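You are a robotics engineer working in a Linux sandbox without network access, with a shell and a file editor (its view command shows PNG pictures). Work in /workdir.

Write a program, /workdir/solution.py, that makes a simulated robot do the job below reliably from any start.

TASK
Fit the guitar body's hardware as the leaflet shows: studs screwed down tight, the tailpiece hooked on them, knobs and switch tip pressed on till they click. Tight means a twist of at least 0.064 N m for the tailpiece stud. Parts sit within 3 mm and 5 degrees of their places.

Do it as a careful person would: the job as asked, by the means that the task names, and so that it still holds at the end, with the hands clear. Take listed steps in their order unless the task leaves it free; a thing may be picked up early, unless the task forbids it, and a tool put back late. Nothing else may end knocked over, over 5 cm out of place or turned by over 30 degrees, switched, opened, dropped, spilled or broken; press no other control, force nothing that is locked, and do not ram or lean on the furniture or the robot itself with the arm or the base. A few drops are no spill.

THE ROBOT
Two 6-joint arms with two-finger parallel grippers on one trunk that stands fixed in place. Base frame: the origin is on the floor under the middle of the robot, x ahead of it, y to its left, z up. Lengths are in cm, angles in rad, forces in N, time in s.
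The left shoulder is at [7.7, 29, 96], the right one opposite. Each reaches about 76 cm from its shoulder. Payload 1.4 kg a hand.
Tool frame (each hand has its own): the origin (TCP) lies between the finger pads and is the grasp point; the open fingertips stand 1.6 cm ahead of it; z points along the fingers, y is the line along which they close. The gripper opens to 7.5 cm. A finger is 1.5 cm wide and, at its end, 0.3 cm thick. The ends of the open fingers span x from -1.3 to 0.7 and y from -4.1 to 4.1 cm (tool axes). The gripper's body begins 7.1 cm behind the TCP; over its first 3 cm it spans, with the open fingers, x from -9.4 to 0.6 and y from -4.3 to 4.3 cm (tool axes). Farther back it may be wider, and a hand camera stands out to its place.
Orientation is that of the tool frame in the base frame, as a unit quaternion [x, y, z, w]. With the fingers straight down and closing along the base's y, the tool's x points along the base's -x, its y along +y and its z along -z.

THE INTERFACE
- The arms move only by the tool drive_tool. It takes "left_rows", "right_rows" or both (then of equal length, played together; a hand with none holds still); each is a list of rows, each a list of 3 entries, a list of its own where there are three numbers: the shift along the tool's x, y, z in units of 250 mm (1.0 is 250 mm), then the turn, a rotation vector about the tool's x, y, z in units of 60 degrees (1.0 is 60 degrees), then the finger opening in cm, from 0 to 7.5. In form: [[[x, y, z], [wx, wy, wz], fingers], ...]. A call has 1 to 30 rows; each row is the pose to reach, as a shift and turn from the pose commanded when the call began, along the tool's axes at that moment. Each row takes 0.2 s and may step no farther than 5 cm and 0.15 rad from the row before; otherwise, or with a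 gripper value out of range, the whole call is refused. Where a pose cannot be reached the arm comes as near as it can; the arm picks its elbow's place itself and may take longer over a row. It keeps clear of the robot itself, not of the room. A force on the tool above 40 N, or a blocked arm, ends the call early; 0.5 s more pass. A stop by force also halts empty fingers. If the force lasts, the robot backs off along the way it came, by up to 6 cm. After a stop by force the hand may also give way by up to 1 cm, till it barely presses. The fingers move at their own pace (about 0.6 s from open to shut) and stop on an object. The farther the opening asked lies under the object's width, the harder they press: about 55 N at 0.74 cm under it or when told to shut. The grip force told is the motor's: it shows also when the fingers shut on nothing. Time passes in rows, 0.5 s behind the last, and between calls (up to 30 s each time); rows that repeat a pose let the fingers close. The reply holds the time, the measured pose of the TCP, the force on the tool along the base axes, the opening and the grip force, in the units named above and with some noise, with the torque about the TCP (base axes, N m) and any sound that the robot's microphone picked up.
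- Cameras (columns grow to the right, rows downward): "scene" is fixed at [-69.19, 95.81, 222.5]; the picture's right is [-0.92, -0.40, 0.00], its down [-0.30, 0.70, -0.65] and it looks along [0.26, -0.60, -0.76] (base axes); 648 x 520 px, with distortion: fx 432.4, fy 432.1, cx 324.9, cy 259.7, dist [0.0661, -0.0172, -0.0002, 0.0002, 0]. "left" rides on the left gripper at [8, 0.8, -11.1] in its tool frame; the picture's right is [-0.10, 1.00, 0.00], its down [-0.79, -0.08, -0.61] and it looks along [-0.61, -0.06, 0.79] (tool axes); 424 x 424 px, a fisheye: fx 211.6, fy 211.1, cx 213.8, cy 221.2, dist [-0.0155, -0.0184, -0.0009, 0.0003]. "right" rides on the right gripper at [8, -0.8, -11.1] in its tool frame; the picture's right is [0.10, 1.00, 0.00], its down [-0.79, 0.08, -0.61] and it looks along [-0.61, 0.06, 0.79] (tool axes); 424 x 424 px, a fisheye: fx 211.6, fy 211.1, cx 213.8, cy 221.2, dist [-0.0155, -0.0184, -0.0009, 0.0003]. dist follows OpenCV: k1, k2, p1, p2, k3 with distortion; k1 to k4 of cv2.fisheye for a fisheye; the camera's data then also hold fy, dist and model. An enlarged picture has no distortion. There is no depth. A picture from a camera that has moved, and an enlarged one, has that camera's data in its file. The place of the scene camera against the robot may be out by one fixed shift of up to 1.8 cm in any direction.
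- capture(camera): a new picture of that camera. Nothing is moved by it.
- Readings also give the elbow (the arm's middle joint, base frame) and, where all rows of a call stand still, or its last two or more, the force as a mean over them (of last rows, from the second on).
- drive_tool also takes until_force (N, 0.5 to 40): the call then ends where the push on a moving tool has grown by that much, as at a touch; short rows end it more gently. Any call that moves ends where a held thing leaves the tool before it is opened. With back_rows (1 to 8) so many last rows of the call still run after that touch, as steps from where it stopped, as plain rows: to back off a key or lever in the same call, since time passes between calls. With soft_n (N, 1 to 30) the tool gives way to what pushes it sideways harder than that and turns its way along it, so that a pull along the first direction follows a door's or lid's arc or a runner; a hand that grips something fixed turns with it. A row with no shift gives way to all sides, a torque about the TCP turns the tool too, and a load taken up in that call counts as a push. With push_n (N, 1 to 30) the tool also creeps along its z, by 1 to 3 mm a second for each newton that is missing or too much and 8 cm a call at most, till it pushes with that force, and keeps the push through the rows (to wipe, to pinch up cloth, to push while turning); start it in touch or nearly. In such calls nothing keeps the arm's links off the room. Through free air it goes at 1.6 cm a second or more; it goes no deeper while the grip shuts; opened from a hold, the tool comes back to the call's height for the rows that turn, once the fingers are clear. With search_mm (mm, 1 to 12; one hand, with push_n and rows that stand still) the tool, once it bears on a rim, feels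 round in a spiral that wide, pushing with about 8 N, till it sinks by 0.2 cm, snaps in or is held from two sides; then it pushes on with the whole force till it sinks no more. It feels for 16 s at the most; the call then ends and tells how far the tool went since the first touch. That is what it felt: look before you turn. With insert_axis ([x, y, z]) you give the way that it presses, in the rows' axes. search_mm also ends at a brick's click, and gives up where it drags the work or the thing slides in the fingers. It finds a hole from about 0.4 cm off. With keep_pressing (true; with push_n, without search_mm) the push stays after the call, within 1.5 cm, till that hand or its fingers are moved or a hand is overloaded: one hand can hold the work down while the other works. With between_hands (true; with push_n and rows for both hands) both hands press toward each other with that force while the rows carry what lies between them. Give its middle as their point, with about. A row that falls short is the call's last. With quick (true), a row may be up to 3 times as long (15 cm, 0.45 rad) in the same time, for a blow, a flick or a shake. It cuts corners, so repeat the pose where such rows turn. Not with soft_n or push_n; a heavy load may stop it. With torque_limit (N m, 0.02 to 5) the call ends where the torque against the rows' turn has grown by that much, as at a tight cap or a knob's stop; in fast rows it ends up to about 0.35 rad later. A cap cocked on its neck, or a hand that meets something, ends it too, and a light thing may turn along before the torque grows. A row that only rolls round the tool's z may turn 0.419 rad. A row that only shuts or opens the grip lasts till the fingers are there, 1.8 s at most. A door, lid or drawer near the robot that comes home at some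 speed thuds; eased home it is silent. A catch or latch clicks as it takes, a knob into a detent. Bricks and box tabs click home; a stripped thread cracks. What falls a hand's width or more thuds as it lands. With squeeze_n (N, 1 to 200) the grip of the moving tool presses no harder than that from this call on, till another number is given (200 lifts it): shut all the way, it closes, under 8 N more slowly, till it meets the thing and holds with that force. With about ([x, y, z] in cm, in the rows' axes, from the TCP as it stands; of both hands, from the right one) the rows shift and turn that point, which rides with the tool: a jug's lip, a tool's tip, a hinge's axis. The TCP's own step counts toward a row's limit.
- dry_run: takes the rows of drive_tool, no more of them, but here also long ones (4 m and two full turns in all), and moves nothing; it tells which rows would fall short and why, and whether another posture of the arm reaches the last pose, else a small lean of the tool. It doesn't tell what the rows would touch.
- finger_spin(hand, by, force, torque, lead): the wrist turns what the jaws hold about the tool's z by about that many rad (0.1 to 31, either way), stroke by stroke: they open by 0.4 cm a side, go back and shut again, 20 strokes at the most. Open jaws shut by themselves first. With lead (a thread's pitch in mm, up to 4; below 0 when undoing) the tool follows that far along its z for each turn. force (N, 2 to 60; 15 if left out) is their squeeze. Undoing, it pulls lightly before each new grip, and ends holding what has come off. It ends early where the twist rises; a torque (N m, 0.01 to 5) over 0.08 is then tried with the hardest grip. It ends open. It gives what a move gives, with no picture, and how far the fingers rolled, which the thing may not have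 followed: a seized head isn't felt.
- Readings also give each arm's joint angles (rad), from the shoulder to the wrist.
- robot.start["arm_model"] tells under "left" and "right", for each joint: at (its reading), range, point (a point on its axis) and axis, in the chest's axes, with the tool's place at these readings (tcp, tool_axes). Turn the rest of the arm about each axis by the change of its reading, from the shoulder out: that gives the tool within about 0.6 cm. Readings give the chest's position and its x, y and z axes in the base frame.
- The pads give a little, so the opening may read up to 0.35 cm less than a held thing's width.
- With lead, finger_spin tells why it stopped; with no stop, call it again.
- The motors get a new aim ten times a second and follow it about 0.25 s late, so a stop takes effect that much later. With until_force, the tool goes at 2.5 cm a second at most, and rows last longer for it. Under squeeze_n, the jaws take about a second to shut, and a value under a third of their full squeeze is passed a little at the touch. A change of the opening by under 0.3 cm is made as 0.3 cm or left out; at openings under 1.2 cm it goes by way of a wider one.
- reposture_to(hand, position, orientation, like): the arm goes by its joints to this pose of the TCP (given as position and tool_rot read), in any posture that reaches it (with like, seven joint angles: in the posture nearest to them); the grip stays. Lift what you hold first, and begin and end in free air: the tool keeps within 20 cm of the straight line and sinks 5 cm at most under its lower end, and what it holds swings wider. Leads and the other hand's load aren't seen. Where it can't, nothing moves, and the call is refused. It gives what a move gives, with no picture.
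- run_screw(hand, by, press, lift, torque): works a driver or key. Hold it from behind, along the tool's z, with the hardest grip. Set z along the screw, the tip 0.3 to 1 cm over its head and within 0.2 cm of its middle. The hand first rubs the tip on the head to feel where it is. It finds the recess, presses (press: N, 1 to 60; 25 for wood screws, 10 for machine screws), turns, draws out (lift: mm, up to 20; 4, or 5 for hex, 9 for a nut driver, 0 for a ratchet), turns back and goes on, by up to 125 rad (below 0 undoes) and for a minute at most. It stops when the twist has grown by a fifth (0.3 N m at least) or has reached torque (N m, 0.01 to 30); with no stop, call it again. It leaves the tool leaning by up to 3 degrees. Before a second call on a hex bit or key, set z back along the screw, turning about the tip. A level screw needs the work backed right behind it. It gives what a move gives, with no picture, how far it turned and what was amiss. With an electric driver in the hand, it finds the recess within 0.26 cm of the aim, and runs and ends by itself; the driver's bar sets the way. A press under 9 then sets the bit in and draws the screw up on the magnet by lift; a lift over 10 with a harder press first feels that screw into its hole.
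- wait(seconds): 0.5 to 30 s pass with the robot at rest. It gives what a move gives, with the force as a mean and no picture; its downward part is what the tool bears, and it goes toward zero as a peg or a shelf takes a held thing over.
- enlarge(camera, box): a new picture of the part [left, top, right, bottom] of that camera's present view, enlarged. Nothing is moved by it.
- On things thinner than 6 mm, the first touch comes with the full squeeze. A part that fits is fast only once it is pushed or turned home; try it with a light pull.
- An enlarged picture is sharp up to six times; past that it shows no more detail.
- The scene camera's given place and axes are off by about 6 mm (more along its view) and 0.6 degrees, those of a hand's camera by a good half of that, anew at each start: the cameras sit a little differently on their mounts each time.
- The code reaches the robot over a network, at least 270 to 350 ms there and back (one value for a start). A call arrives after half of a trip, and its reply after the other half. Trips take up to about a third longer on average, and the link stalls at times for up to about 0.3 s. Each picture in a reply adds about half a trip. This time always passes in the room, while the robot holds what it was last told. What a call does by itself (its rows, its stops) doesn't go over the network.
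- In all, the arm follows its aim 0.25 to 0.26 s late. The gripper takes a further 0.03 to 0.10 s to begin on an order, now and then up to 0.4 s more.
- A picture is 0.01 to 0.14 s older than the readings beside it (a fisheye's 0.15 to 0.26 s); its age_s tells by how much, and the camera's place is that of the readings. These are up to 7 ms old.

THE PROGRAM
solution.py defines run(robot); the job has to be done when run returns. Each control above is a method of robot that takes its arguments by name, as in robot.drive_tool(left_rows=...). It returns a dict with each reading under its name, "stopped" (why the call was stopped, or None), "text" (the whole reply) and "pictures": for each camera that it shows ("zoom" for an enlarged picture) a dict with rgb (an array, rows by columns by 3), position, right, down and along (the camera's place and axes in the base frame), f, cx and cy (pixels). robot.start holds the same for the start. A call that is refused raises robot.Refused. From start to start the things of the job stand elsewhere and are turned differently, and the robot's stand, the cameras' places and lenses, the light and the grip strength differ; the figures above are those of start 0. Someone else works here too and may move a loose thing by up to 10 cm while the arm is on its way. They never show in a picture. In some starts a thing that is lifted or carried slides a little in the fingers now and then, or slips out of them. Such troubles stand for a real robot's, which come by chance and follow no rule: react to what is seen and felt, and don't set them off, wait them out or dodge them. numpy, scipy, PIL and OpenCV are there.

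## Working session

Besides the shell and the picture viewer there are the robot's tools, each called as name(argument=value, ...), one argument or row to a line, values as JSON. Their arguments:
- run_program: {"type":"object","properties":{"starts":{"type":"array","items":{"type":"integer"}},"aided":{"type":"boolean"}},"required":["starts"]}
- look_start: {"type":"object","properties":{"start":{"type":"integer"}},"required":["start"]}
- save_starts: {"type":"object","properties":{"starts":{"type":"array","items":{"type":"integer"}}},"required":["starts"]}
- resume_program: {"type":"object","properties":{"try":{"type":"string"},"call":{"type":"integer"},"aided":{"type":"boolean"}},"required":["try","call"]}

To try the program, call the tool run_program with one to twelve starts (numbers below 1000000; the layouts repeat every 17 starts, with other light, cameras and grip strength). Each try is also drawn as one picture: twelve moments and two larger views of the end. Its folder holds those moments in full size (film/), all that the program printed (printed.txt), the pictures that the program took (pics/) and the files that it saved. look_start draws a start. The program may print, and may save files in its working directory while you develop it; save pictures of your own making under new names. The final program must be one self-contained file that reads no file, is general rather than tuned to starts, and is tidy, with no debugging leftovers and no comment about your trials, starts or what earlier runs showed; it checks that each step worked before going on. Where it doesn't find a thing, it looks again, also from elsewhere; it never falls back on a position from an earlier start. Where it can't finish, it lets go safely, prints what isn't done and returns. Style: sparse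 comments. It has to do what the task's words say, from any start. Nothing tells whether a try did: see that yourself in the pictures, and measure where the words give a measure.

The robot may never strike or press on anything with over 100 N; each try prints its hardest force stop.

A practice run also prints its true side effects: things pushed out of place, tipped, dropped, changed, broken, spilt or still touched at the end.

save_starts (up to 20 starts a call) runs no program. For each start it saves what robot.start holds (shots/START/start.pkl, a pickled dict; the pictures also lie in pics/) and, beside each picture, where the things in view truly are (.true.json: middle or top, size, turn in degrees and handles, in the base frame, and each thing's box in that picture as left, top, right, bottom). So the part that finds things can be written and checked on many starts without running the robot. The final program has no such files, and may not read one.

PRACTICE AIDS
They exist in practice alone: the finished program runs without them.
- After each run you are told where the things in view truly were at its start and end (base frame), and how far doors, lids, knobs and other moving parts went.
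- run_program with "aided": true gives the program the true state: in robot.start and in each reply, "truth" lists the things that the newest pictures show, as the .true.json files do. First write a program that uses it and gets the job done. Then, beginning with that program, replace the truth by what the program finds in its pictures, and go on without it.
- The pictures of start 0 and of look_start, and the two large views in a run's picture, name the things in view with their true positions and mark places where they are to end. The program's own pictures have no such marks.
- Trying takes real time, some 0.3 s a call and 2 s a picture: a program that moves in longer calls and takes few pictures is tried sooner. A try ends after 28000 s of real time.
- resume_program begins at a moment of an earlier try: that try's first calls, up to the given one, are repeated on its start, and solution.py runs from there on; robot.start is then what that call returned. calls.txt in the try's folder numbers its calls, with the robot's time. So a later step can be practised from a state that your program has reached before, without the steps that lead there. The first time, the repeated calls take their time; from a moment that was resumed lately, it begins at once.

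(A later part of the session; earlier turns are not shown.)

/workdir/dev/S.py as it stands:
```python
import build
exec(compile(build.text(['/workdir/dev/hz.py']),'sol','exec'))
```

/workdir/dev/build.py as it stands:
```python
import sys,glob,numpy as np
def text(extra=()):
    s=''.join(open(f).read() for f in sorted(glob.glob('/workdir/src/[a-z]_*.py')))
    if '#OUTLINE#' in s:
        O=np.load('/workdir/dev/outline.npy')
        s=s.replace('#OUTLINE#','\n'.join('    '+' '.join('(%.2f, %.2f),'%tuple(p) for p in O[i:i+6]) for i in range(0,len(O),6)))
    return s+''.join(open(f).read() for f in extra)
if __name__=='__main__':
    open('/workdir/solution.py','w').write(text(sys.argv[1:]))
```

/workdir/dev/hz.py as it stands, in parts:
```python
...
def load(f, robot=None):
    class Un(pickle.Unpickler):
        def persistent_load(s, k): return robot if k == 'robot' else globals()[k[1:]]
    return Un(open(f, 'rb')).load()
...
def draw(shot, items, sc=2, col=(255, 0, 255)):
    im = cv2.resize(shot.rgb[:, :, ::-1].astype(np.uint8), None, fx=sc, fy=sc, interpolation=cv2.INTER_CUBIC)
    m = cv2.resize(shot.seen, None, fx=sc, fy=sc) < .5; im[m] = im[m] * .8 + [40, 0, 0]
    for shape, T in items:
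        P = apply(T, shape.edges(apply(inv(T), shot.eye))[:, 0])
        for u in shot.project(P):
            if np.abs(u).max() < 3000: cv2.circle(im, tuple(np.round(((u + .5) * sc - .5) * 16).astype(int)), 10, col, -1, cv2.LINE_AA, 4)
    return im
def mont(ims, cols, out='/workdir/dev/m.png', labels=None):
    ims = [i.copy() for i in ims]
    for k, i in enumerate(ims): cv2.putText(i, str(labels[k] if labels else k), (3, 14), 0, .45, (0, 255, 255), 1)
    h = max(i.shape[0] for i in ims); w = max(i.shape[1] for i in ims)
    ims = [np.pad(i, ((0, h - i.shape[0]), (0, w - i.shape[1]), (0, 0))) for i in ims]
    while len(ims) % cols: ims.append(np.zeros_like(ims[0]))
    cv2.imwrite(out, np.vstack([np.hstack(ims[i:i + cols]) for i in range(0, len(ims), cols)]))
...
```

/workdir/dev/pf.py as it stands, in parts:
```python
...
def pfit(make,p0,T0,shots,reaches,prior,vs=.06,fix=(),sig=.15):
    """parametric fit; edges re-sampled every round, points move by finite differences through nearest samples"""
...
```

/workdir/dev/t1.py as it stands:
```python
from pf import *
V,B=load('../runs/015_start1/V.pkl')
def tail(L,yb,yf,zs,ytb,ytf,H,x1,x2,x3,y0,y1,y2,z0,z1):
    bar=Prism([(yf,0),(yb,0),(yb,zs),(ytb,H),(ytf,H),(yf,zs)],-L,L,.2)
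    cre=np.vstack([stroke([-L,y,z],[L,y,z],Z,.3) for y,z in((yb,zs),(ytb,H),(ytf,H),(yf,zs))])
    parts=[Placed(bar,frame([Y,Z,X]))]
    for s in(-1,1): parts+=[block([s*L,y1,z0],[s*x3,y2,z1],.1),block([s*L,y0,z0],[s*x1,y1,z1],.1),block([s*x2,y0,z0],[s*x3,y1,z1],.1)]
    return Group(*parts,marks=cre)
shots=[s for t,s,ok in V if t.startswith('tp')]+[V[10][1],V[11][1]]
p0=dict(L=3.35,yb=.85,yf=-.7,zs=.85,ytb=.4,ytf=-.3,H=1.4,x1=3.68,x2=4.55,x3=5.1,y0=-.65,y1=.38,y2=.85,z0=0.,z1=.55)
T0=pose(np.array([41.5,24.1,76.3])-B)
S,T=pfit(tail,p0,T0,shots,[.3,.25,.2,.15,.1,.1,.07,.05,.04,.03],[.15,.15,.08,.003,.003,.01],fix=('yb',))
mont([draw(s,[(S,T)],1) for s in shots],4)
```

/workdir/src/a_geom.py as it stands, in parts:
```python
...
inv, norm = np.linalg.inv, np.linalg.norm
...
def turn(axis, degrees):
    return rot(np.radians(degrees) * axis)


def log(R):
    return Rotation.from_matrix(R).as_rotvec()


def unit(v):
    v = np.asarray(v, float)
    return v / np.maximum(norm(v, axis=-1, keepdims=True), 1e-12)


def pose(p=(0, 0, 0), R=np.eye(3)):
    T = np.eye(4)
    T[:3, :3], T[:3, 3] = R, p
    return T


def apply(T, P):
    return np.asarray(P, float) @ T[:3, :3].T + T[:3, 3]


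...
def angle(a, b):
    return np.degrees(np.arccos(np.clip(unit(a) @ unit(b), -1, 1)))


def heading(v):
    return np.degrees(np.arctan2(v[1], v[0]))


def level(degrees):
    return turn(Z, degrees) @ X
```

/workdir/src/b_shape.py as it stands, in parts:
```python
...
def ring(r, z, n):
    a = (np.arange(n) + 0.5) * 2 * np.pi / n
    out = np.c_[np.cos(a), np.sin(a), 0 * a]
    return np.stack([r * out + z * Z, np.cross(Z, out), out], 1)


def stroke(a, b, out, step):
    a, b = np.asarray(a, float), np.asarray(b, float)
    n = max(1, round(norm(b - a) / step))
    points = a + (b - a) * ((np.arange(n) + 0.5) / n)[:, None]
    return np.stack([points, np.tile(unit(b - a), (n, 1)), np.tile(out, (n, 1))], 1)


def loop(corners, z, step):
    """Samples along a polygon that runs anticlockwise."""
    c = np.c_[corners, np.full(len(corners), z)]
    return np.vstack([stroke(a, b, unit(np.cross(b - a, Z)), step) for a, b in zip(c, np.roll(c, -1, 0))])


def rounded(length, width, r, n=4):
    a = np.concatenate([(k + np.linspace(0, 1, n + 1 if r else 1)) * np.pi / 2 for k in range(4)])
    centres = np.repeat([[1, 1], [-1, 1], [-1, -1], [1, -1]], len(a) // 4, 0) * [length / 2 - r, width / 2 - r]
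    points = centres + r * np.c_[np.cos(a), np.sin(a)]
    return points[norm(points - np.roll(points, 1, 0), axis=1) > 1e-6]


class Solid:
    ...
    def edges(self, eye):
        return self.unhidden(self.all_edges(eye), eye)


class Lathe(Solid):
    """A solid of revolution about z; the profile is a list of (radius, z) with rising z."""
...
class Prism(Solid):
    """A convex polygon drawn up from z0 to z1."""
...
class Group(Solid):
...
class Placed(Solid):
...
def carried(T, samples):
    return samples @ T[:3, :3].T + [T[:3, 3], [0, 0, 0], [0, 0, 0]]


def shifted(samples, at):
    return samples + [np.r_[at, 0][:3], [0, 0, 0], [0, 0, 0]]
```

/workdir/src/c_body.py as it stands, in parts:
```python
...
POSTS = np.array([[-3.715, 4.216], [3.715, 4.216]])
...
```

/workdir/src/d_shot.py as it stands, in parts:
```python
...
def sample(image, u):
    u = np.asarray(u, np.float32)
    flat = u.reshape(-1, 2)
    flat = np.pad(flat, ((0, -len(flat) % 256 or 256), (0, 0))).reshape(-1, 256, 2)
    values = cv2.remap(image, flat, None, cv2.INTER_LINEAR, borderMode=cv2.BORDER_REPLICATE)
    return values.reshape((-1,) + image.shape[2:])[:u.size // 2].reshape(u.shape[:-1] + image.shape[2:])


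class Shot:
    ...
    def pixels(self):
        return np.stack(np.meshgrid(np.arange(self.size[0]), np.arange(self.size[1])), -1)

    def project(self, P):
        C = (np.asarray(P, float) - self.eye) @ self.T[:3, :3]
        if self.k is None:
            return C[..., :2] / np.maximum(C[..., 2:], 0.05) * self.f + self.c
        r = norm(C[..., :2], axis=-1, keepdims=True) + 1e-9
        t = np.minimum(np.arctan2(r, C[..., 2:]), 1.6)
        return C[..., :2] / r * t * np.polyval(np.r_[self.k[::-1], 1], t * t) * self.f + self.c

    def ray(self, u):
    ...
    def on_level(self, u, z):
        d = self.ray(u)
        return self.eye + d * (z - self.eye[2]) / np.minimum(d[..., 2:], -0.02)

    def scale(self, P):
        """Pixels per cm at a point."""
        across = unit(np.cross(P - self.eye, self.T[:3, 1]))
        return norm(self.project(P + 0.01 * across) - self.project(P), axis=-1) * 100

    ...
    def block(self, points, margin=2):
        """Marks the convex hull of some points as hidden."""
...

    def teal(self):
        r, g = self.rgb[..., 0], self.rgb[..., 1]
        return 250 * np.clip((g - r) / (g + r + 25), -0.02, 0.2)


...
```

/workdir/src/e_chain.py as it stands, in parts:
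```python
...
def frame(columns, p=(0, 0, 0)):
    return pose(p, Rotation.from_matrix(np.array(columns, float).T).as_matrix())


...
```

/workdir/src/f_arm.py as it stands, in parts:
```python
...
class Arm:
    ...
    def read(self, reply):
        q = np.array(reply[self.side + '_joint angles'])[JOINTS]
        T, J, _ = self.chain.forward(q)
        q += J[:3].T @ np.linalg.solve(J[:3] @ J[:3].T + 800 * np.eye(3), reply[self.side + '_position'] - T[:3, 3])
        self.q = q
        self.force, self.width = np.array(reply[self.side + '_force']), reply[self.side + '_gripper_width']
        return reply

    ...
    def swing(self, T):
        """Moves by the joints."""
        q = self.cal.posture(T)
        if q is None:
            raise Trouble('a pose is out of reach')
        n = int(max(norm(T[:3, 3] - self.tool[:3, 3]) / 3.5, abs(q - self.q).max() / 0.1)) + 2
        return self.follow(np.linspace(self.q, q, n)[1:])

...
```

View /workdir/dev/m.png

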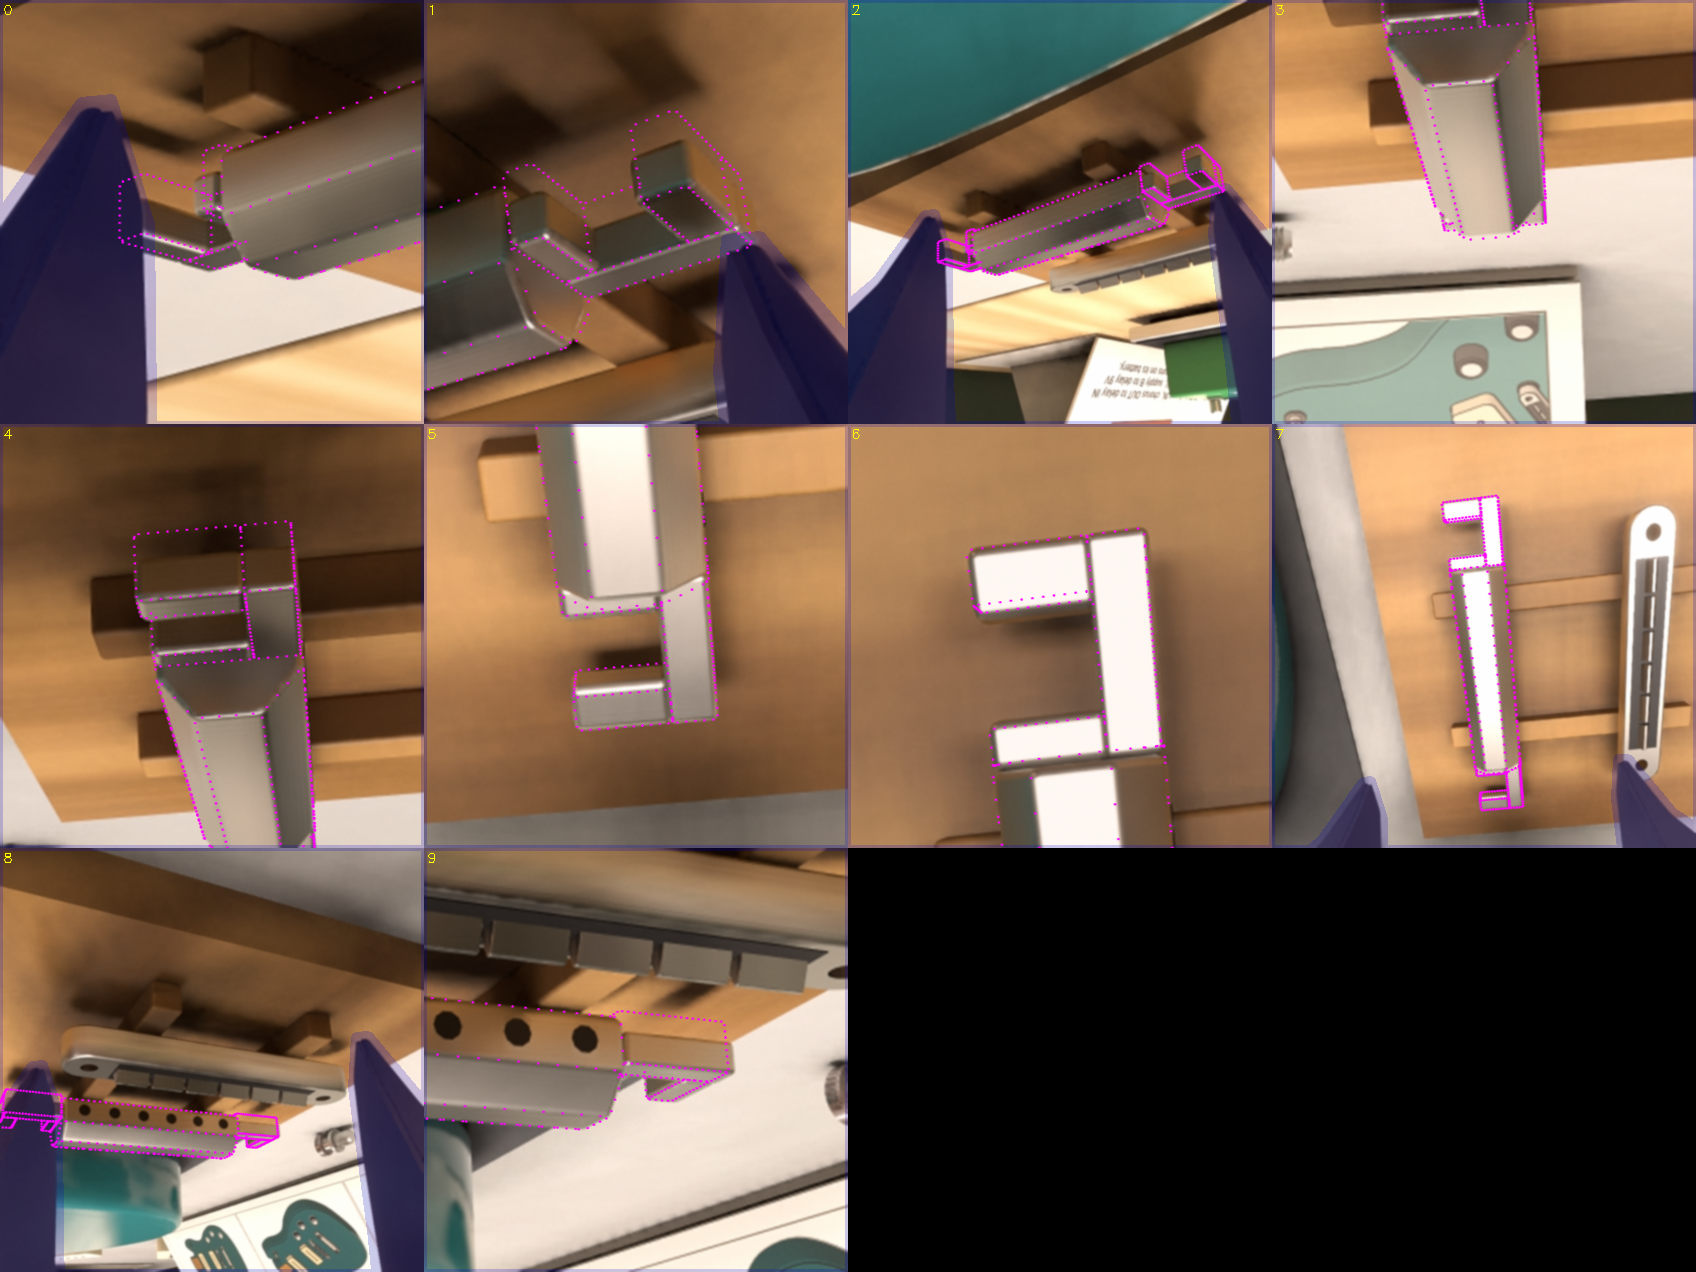

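```bash
cd /workdir/dev && python3 - <<'E'
s=open('t1.py').read()
i=s.index('p0=')
s=s[:i]+'''p0=dict(L=3.3,yb=.85,yf=-.85,zs=.85,ytb=.35,ytf=-.35,H=1.38,x1=3.62,x2=4.56,x3=5.08,y0=-.85,y1=.33,y2=.85,z0=0.26,z1=.72)
T0=pose(np.array([7,26.17,-2.02]))
S,T=pfit(tail,p0,T0,shots,[.15,.12,.1,.1,.07,.05,.04,.03,.03],[.15,.15,.08,.003,.003,.01],fix=('yb',),vs=.1)
ims=[draw(shots[i],[(S,T)],1) for i in (1,4,6,9)]
def bridge(L,W,H,hx,hr,sl,sw):
    return Group(Prism(rounded(L,W,W/2-.001,5),0,H,.15),marks=np.vstack([shifted(ring(hr,H,12),[s*hx,0]) for s in(-1,1)]+[loop(rounded(sl,sw,0),H,.2)]))
shots=[V[i][1] for i in (7,8,9,10)]
S,T=pfit(bridge,dict(L=8.7,W=1.35,H=.9,hx=3.715,hr=.23,sl=6,sw=.9),pose([7,31.55,-2.02]),shots,[.25,.2,.15,.12,.1,.07,.05,.04,.03,.03],[.15,.15,.08,.003,.003,.01],vs=.1,fix=('hx',))
ims+=[draw(s,[(S,T)],1) for s in shots]
def stud(rt,zt,rc,zc,rn,zn,rh,H,r0):
    return Lathe([(r0,0),(rt,.1),(rt,zt),(rc,zt),(rc,zc),(rn,zc),(rn,zn),(rh,zn),(rh,H)],[(r0,0),(rc,zt),(rc,zc),(rh,zn),(rh,H),(rn,zc),(rt,zt),(rn,zn)],.05)
shots=[V[i][1] for i in (12,13)]
ax=-level(-17); c=np.array([26.8,34.4,74.6])-B
c=(shots[0].on_level([212,220],c[2])); 
ax=unit(shots[0].on_level([320,218],c[2])-shots[0].on_level([100,245],c[2])); print(heading(ax))
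S,T=pfit(stud,dict(rt=.39,zt=.95,rc=.6,zc=1.1,rn=.37,zn=1.8,rh=.64,H=2.2,r0=.3),pose(shots[0].on_level([100,245],c[2]),swing(Z,ax)),shots,[.2,.15,.12,.1,.07,.05,.04,.03,.03],[.15,.15,.08,.05,.05,.05],vs=.1,fix=('H',))
ims+=[draw(s,[(S,T)],1) for s in shots]
def knob(r0,r1,z1,r2,H,rc):
    return Lathe([(r0,0),(r1,z1),(r2,H)],[(r0,0),(r1,z1),(r2,H),(rc,H)],.08)
shots=[V[i][1] for i in (15,18)]
S,T=pfit(knob,dict(r0=1.22,r1=1.15,z1=1.4,r2=1.02,H=1.58,rc=.8),pose(np.array([41.1,-28.6,74.0])-B),shots,[.25,.2,.15,.12,.1,.07,.05,.04,.03,.03],[.15,.15,.08,.003,.003,.003],vs=.1)
ims+=[draw(s,[(S,T)],1) for s in shots]
def tip(r0,r1,z1,r2,H,rh):
    return Lathe([(r0,0),(r1,z1),(r2,H)],[(r0,0),(r2,H),(rh,0)],.05)
shots=[V[i][1] for i in (16,17,19)]; c=np.array([40.4,-22.8,74.45])-B
a,b_=shots[1].on_level([238,160],c[2]-.08),shots[1].on_level([180,312],c[2]+.08); print(heading(b_-a))
S,T=pfit(tip,dict(r0=.36,r1=.49,z1=1.45,r2=.25,H=1.8,rh=.19),pose(a,swing(Z,unit(b_-a))),shots,[.2,.15,.12,.1,.07,.05,.04,.03,.03],[.15,.15,.08,.05,.05,.05],vs=.1,fix=('H',))
ims+=[draw(s,[(S,T)],1) for s in shots]
def pick(L,W,r,H,p,pr):
    return Group(Prism(rounded(L,W,r,3),0,H,.2),marks=np.vstack([shifted(ring(pr,H,8),[(k-2.5)*p,0]) for k in range(6)]))
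shots=[V[20][1]]
S,T=pfit(pick,dict(L=8.55,W=3.45,r=.65,H=2.2,p=1.0,pr=.22),pose(np.array([50.7,-27.2,74.0])-B,turn(Z,47)),shots,[.3,.2,.15,.12,.1,.07,.05,.04,.03,.03],[.15,.15,.03,.003,.003,.03],vs=.03)
ims+=[draw(s,[(S,T)],1) for s in shots]
mont(ims,4)
'''
open('t1.py','w').write(s)
E
python3 t1.py
```

```text
{'L': 3.283, 'yb': 0.85, 'yf': -0.844, 'zs': 0.786, 'ytb': 0.333, 'ytf': -0.433, 'H': 1.317, 'x1': 3.629, 'x2': 4.548, 'x3': 5.026, 'y0': -0.832, 'y1': 0.282, 'y2': 0.83, 'z0': 0.192, 'z1': 0.668} sd [0.011 0.    0.006 0.004 0.003 0.006 0.005 0.012 0.015 0.017 0.006 0.003 0.002 0.003 0.003]
pose [ 7.018 26.164 -1.969] [ 0.018 -0.006  0.051  0.093 -0.129  0.182] support 0.57 shifts [[-0.05, -0.04, 0.03], [0.01, 0.04, 0.04], [0.04, -0.03, -0.07], [-0.01, 0.03, -0.08]]
{'L': 8.794, 'W': 1.345, 'H': 0.871, 'hx': 3.715, 'hr': 0.212, 'sl': 6.115, 'sw': 0.994} sd [0.012 0.005 0.003 0.    0.003 0.011 0.007]
pose [ 7.021 31.527 -2.011] [ 0.021 -0.023  0.009 -0.361 -0.024 -0.178] support 0.59 shifts [[-0.04, 0.02, 0.08], [0.02, -0.03, -0.11], [0.01, 0.02, 0.01]]
161.77161039480612
{'rt': 0.407, 'zt': 1.031, 'rc': 0.662, 'zc': 1.031, 'rn': 0.36, 'zn': 1.886, 'rh': 0.675, 'H': 2.2, 'r0': 0.323} sd [0.002 0.002 0.003 0.002 0.002 0.002 0.002 0.    0.006]
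pose [-6.408 36.086 -3.881] [ 0.077  0.006 -0.081 -0.15  -0.451  1.019] support 0.47 shifts [[0.04, -0.12, 0.08], [-0.07, 0.12, 0.05]]
{'r0': 1.27, 'r1': 1.201, 'z1': 1.425, 'r2': 1.077, 'H': 1.592, 'rc': 0.847} sd [0.003 0.002 0.005 0.002 0.004 0.002]
pose [  6.833 -26.47   -4.532] [ 0.233  0.18  -0.132  0.072  0.052  0.   ] support 0.65 shifts [[-0.25, -0.23, 0.13], [0.15, 0.15, 0.08]]
24.402586773175795
{'r0': 0.369, 'r1': 0.511, 'z1': 1.494, 'r2': 0.12, 'H': 1.8, 'rh': 0.192} sd [0.002 0.003 0.008 0.012 0.    0.003]
pose [  5.185 -21.043  -4.057] [ 0.033  0.152 -0.027  0.819 -1.099 -3.076] support 0.64 shifts [[-0.05, -0.08, -0.02], [0.01, 0.02, 0.15], [0.02, -0.01, -0.09]]
{'L': 8.564, 'W': 3.482, 'r': 0.649, 'H': 2.246, 'p': 1.011, 'pr': -0.0} sd [0.04  0.012 0.014 0.014 0.006 0.004]
pose [ 16.214 -25.14   -4.396] [ 0.014  0.11   0.004  0.162 -0.117 -0.127] support 0.77 shifts [[-0.0, -0.0, -0.0]]
```

View /workdir/dev/m.png

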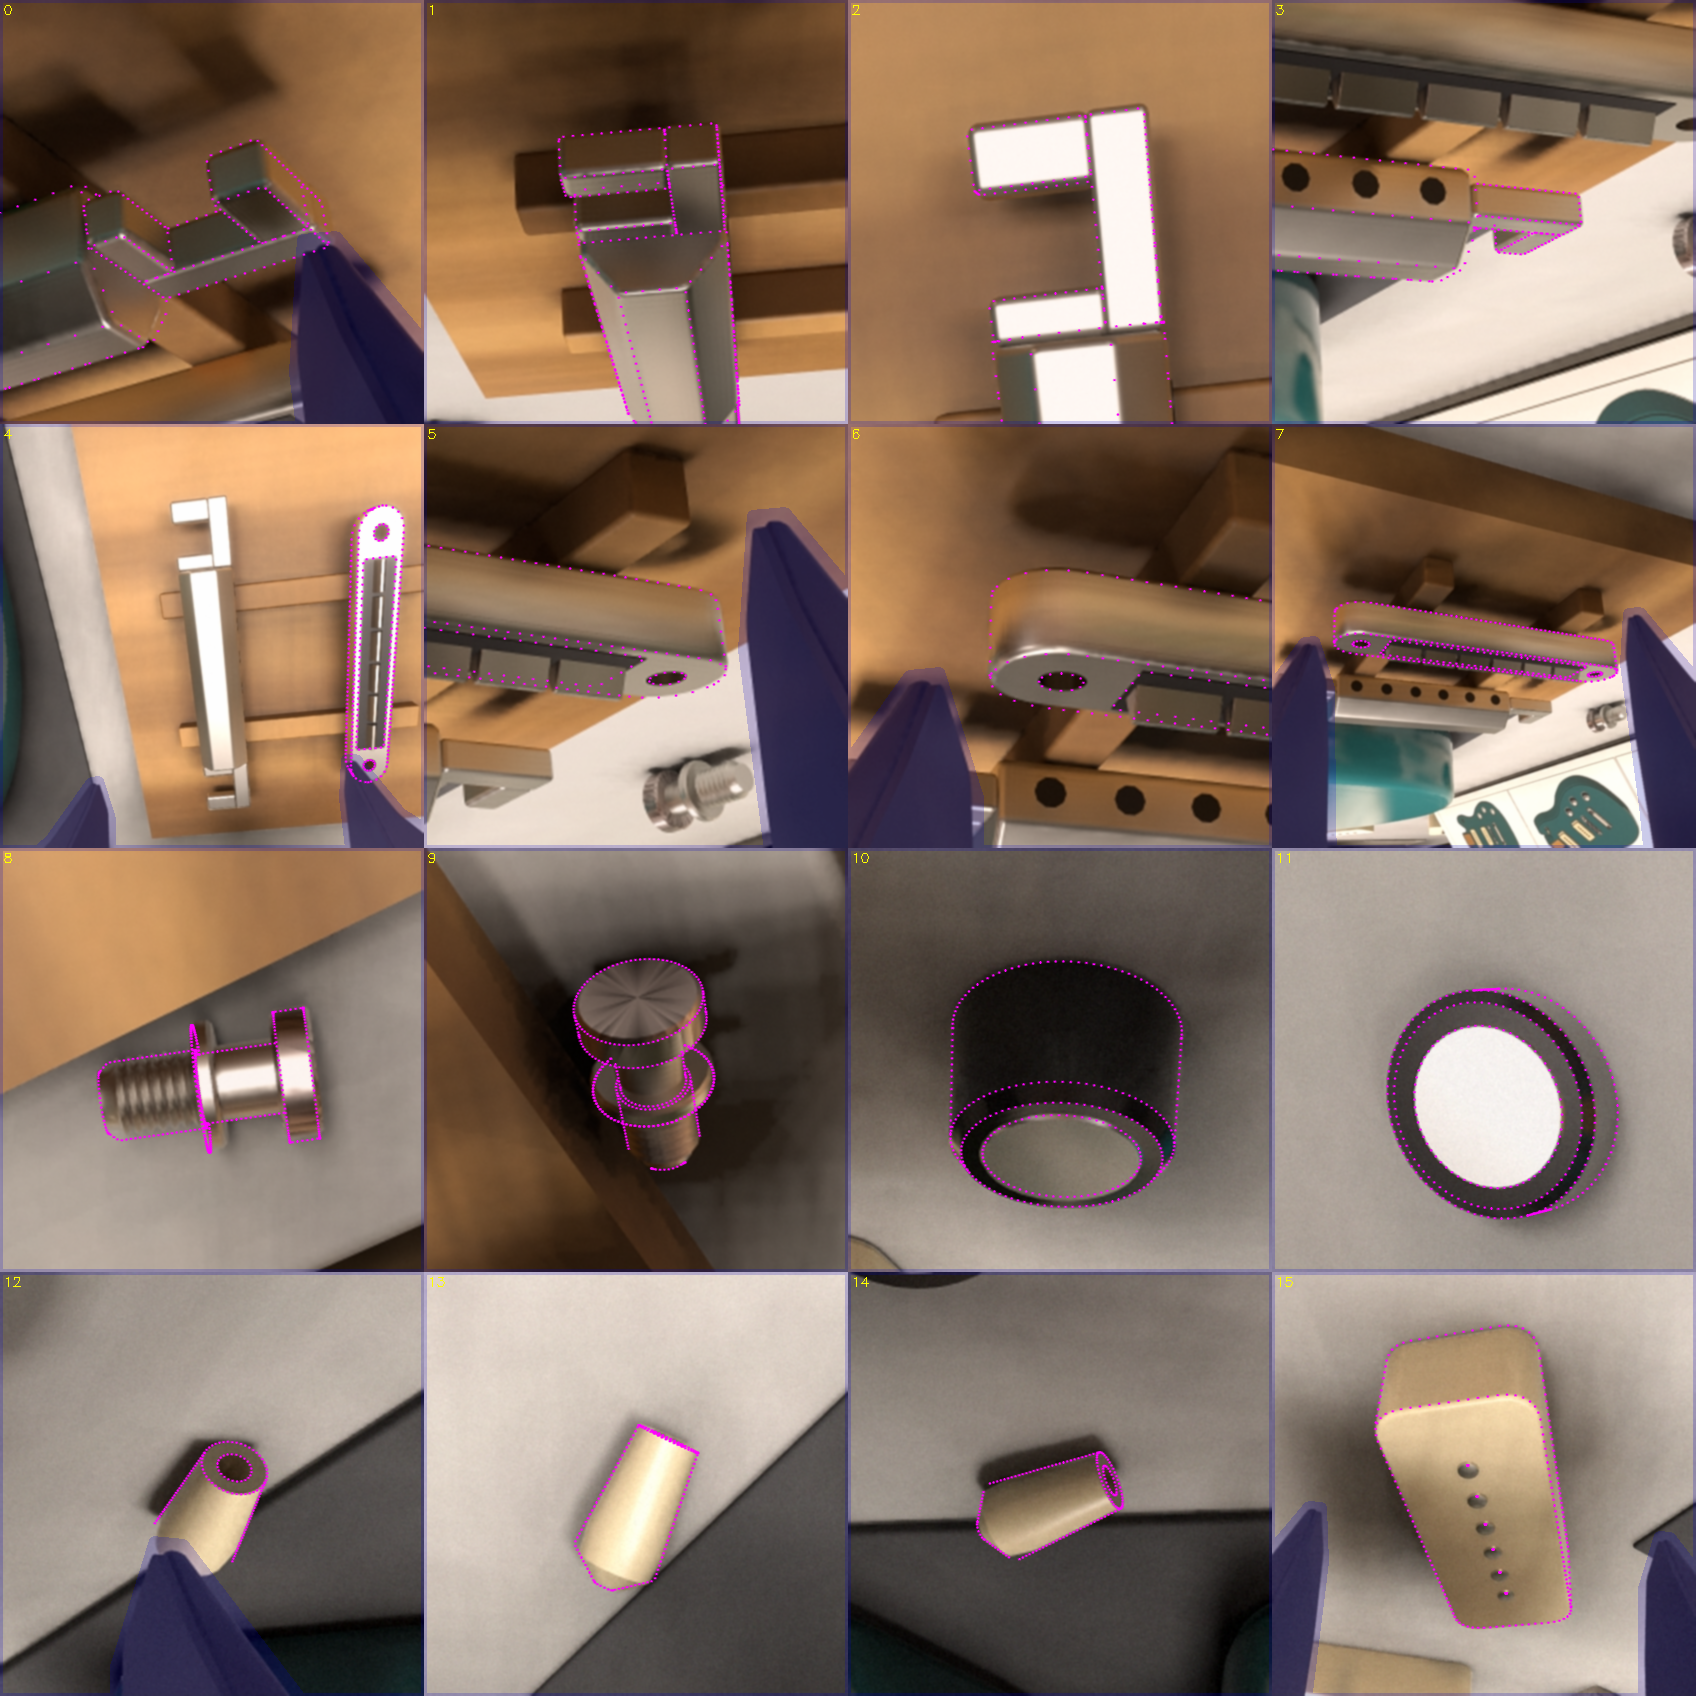

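```bash
cd /workdir && cat > src/h_parts.py <<'E'
# ---------------------------------------------------------------- the parts
# A part's frame has its origin in the middle of the end that goes down, and z up as fitted.

def tailpiece_shape():
    section = [(-0.85, 0), (0.85, 0), (0.85, 0.8), (0.36, 1.35), (-0.42, 1.35), (-0.85, 0.8)]
    ears = [block([side * x0, y0, 0.2], [side * x1, y1, 0.68]) for side in (-1, 1)
            for x0, x1, y0, y1 in ((3.28, 5.06, 0.29, 0.84), (3.28, 3.64, -0.84, 0.29), (4.56, 5.06, -0.84, 0.29))]
    creases = np.vstack([stroke([-3.28, y, z], [3.28, y, z], Z, 0.4) for y, z in section[3:5]])
    return Group(Placed(Prism(section, -3.28, 3.28), frame([Y, Z, X])), *ears, marks=creases)


def bridge_shape():
    holes = [shifted(ring(0.215, 0.87, 12), [x, 0]) for x in POSTS[:, 0]]
    return Group(Prism(rounded(8.77, 1.35, 0.674), 0, 0.87, 0.2), block([-2.95, -0.2, 0.87], [2.95, 0.2, 1.15], 9),
                 marks=np.vstack(holes + [loop(rounded(6.1, 1.0, 0), 0.87, 0.3)]))


class Part:
    """A kind of part; rests lists its tilts at rest, each with the step of the headings to try."""

    def __init__(self, name, shape, width, rests, period=360):
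        self.name, self.shape, self.width, self.period = name, shape, width, period
        self.round = isinstance(shape, Lathe)
        self.middle = (shape.points.min(0) + shape.points.max(0)) / 2
        self.rests = [turn(Z, yaw) @ turn(Y, tilt) for tilt, step in rests for yaw in range(0, period, step)]

    def resting(self, R, spot):
        """The pose with the middle over a spot of a level surface."""
        offsets = (self.shape.points - self.middle) @ R.T
        return pose(np.asarray(spot) - offsets[:, 2].min() * Z - R @ self.middle, R)

    def centre(self, T):
        return apply(T, self.middle)

    def floor(self, T):
        return apply(T, self.shape.points)[:, 2].min()


PICKUP = Part('pickup', Prism(rounded(8.57, 3.48, 0.65, 3), 0, 2.23, 0.25), 3.48, [(0, 5)], 180)
STUD = Part('stud', Lathe([(0.32, 0), (0.4, 0.1), (0.4, 1.0), (0.65, 1.0), (0.65, 1.17), (0.37, 1.17), (0.37, 1.84),
                           (0.65, 1.84), (0.65, 2.2)],
                          [(0.32, 0), (0.65, 1.0), (0.65, 1.17), (0.65, 1.84), (0.65, 2.2)], 0.08),
            1.3, [(90, 10), (0, 360), (180, 360)])
TAILPIECE = Part('tailpiece', tailpiece_shape(), 1.7, [(0, 4)])
BRIDGE = Part('bridge', bridge_shape(), 1.35, [(0, 4)], 180)
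KNOB = Part('knob', Lathe([(1.23, 0), (1.17, 1.42), (1.05, 1.57)], [(1.23, 0), (1.17, 1.42), (0.82, 1.59)]),
            2.4, [(0, 360), (180, 360), (92, 15), (37, 20)])
TIP = Part('switch tip', Lathe([(0.36, 0), (0.5, 1.47), (0.14, 1.8)], [(0.36, 0), (0.19, 0), (0.14, 1.8)], 0.06),
           0.95, [(84.5, 10), (0, 360)])


def edge_maps(shot):
    """How plain an edge each pixel shows, for eight directions of its normal."""
    gy, gx = np.gradient(200 * np.log(40 + shot.rgb), axis=(0, 1))
    a = np.arange(8) * np.pi / 8
    plain = np.array([np.minimum(norm(gx * c + gy * s, axis=2) / 14, 1) for c, s in zip(np.cos(a), np.sin(a))])
    maps = (plain - 0.6 * np.roll(plain, 4, 0)) * shot.seen + 0.2 * (1 - shot.seen)
    return [cv2.dilate(m.astype(np.float32), np.ones((2, 2))) for m in maps]


def likely_poses(part, shot, spot, radius, count=3):
    """Slides the part's outline, in all its resting poses, over the picture near a spot of a surface."""
    px = np.clip(40 / part.shape.span, 7, 14)
    view = shot.patch(spot + 0.6 * Z, 2 * radius + 1.5 * part.shape.span + 1.5, px)
    maps, slide, found = edge_maps(view), int(radius * px), []
    maps = [np.pad(m, slide) for m in maps]
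    for R in part.rests:
        T = part.resting(R, spot)
        samples = carried(T, part.shape.edges(apply(inv(T), view.eye)))
        u = view.project(samples[:, 0])
        along = view.project(samples[:, 0] + 0.01 * samples[:, 1]) - u
        bins = np.round(np.arctan2(along[:, 0], -along[:, 1]) * 8 / np.pi).astype(int) % 8
        cells = np.unique(np.c_[np.clip(np.round(u + 0.5), 0, view.size - 1).astype(int), bins], axis=0)
        score = sum(maps[k][y:y + 2 * slide + 1, x:x + 2 * slide + 1] for x, y, k in cells) / len(cells)
        j, i = np.unravel_index(score.argmax(), score.shape)
        centre = part.centre(T)
        shift = view.on_level(view.project(centre) + [i - slide, j - slide], centre[2]) - centre
        found.append((score[j, i], pose(shift) @ T))
    return sorted(found, key=lambda f: -f[0])[:count]


E
python3 - <<'E'
s=open('/workdir/src/d_shot.py').read()
s=s.replace('''    def teal(self):''','''    def patch(self, P, span, px):
        """A pinhole view about a point, span cm wide at px pixels a cm."""
        n, ahead = int(span * px), unit(P - self.eye)
        view = copy.copy(self)
        view.T = pose(self.eye, swing(self.T[:3, 2], ahead) @ self.T[:3, :3])
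        view.k, view.f, view.c, view.size = None, np.full(2, px * norm(P - self.eye)), np.full(2, n / 2), np.array([n, n])
        u = self.project(self.eye + view.ray(view.pixels()))
        blur = 0.4 * self.scale(P) / px
        view.rgb = sample(cv2.GaussianBlur(self.rgb, (0, 0), blur) if blur > 0.6 else self.rgb, u)
        view.seen = sample(self.seen, u)
        return view

    def teal(self):''')
open('/workdir/src/d_shot.py','w').write(s)
E
cd dev; cat > t1.py <<'E'
from S import *
V,B=load('../runs/015_start1/V.pkl'); ims=[]; lab=[]
for part,i,c,z in ((STUD,12,[26.8,34.4],-4.4),(STUD,13,[26.8,34.4],-4.4),(KNOB,15,[41.1,-28.6],-4.4),(KNOB,18,[41.1,-28.6],-4.4),(TIP,16,[40.4,-22.8],-4.4),(TIP,17,[40.4,-22.8],-4.4),(TIP,19,[40.4,-22.8],-4.4),(PICKUP,20,[50.7,-27.2],-4.4),(TAILPIECE,7,[41.5,24.1],-2.1),(BRIDGE,7,[41.5,29.5],-2.1),(TAILPIECE,2,[41.5,24.1],-2.1),(BRIDGE,10,[41.5,29.5],-2.1)):
    s=V[i][1]; t=time.time(); F=likely_poses(part,s,np.r_[np.array(c)-B[:2]+[.3,-.2],z],1.0,6); print(part.name,round(time.time()-t,2),[(round(float(a),2),round(heading(T[:3,2] if part.round else T[:3,0])),round(angle(T[:3,2],Z))) for a,T in F])
    ims.append(draw(s,[(part.shape,F[0][1])],.7))
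mont(ims,6)
E
python3 t1.py
```

```text
stud 0.09 [(0.71, 0, 0), (0.67, 160, 90), (0.66, 0, 180), (0.64, 170, 90), (0.61, 150, 90), (0.6, 180, 90)]
stud 0.08 [(0.66, 160, 90), (0.65, 150, 90), (0.64, 140, 90), (0.63, -10, 90), (0.63, -30, 90), (0.63, 130, 90)]
knob 0.06 [(0.78, 0, 0), (0.73, 0, 180), (0.7, 15, 92), (0.68, -150, 92), (0.68, 30, 92), (0.67, -165, 92)]
knob 0.07 [(0.87, 0, 180), (0.83, 0, 0), (0.7, 140, 37), (0.7, 160, 37), (0.69, 120, 37), (0.68, 180, 37)]
switch tip 0.05 [(0.72, 20, 84), (0.7, 30, 84), (0.69, 10, 84), (0.68, -170, 84), (0.64, 0, 84), (0.64, 180, 84)]
switch tip 0.04 [(0.8, -160, 84), (0.79, 20, 84), (0.76, 10, 84), (0.74, -170, 84), (0.71, 30, 84), (0.71, -150, 84)]
switch tip 0.05 [(0.76, -150, 84), (0.75, -170, 84), (0.74, 0, 84), (0.71, -160, 84), (0.71, 10, 84), (0.7, 20, 84)]
pickup 0.06 [(0.83, 45, 0), (0.73, 50, 0), (0.73, 40, 0), (0.59, 55, 0), (0.56, 30, 0), (0.55, 65, 0)]
tailpiece 0.5 [(0.73, 0, 0), (0.72, -4, 0), (0.7, 4, 0), (0.67, 180, 0), (0.67, -8, 0), (0.65, 176, 0)]
bridge 0.11 [(0.81, 0, 0), (0.8, 176, 0), (0.78, 4, 0), (0.78, 172, 0), (0.74, 8, 0), (0.63, 168, 0)]
tailpiece 0.47 [(0.67, 4, 0), (0.66, 8, 0), (0.66, 0, 0), (0.66, -164, 0), (0.66, 12, 0), (0.65, -176, 0)]
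bridge 0.08 [(0.7, 0, 0), (0.7, 16, 0), (0.7, 4, 0), (0.69, 12, 0), (0.69, 20, 0), (0.69, 176, 0)]
```

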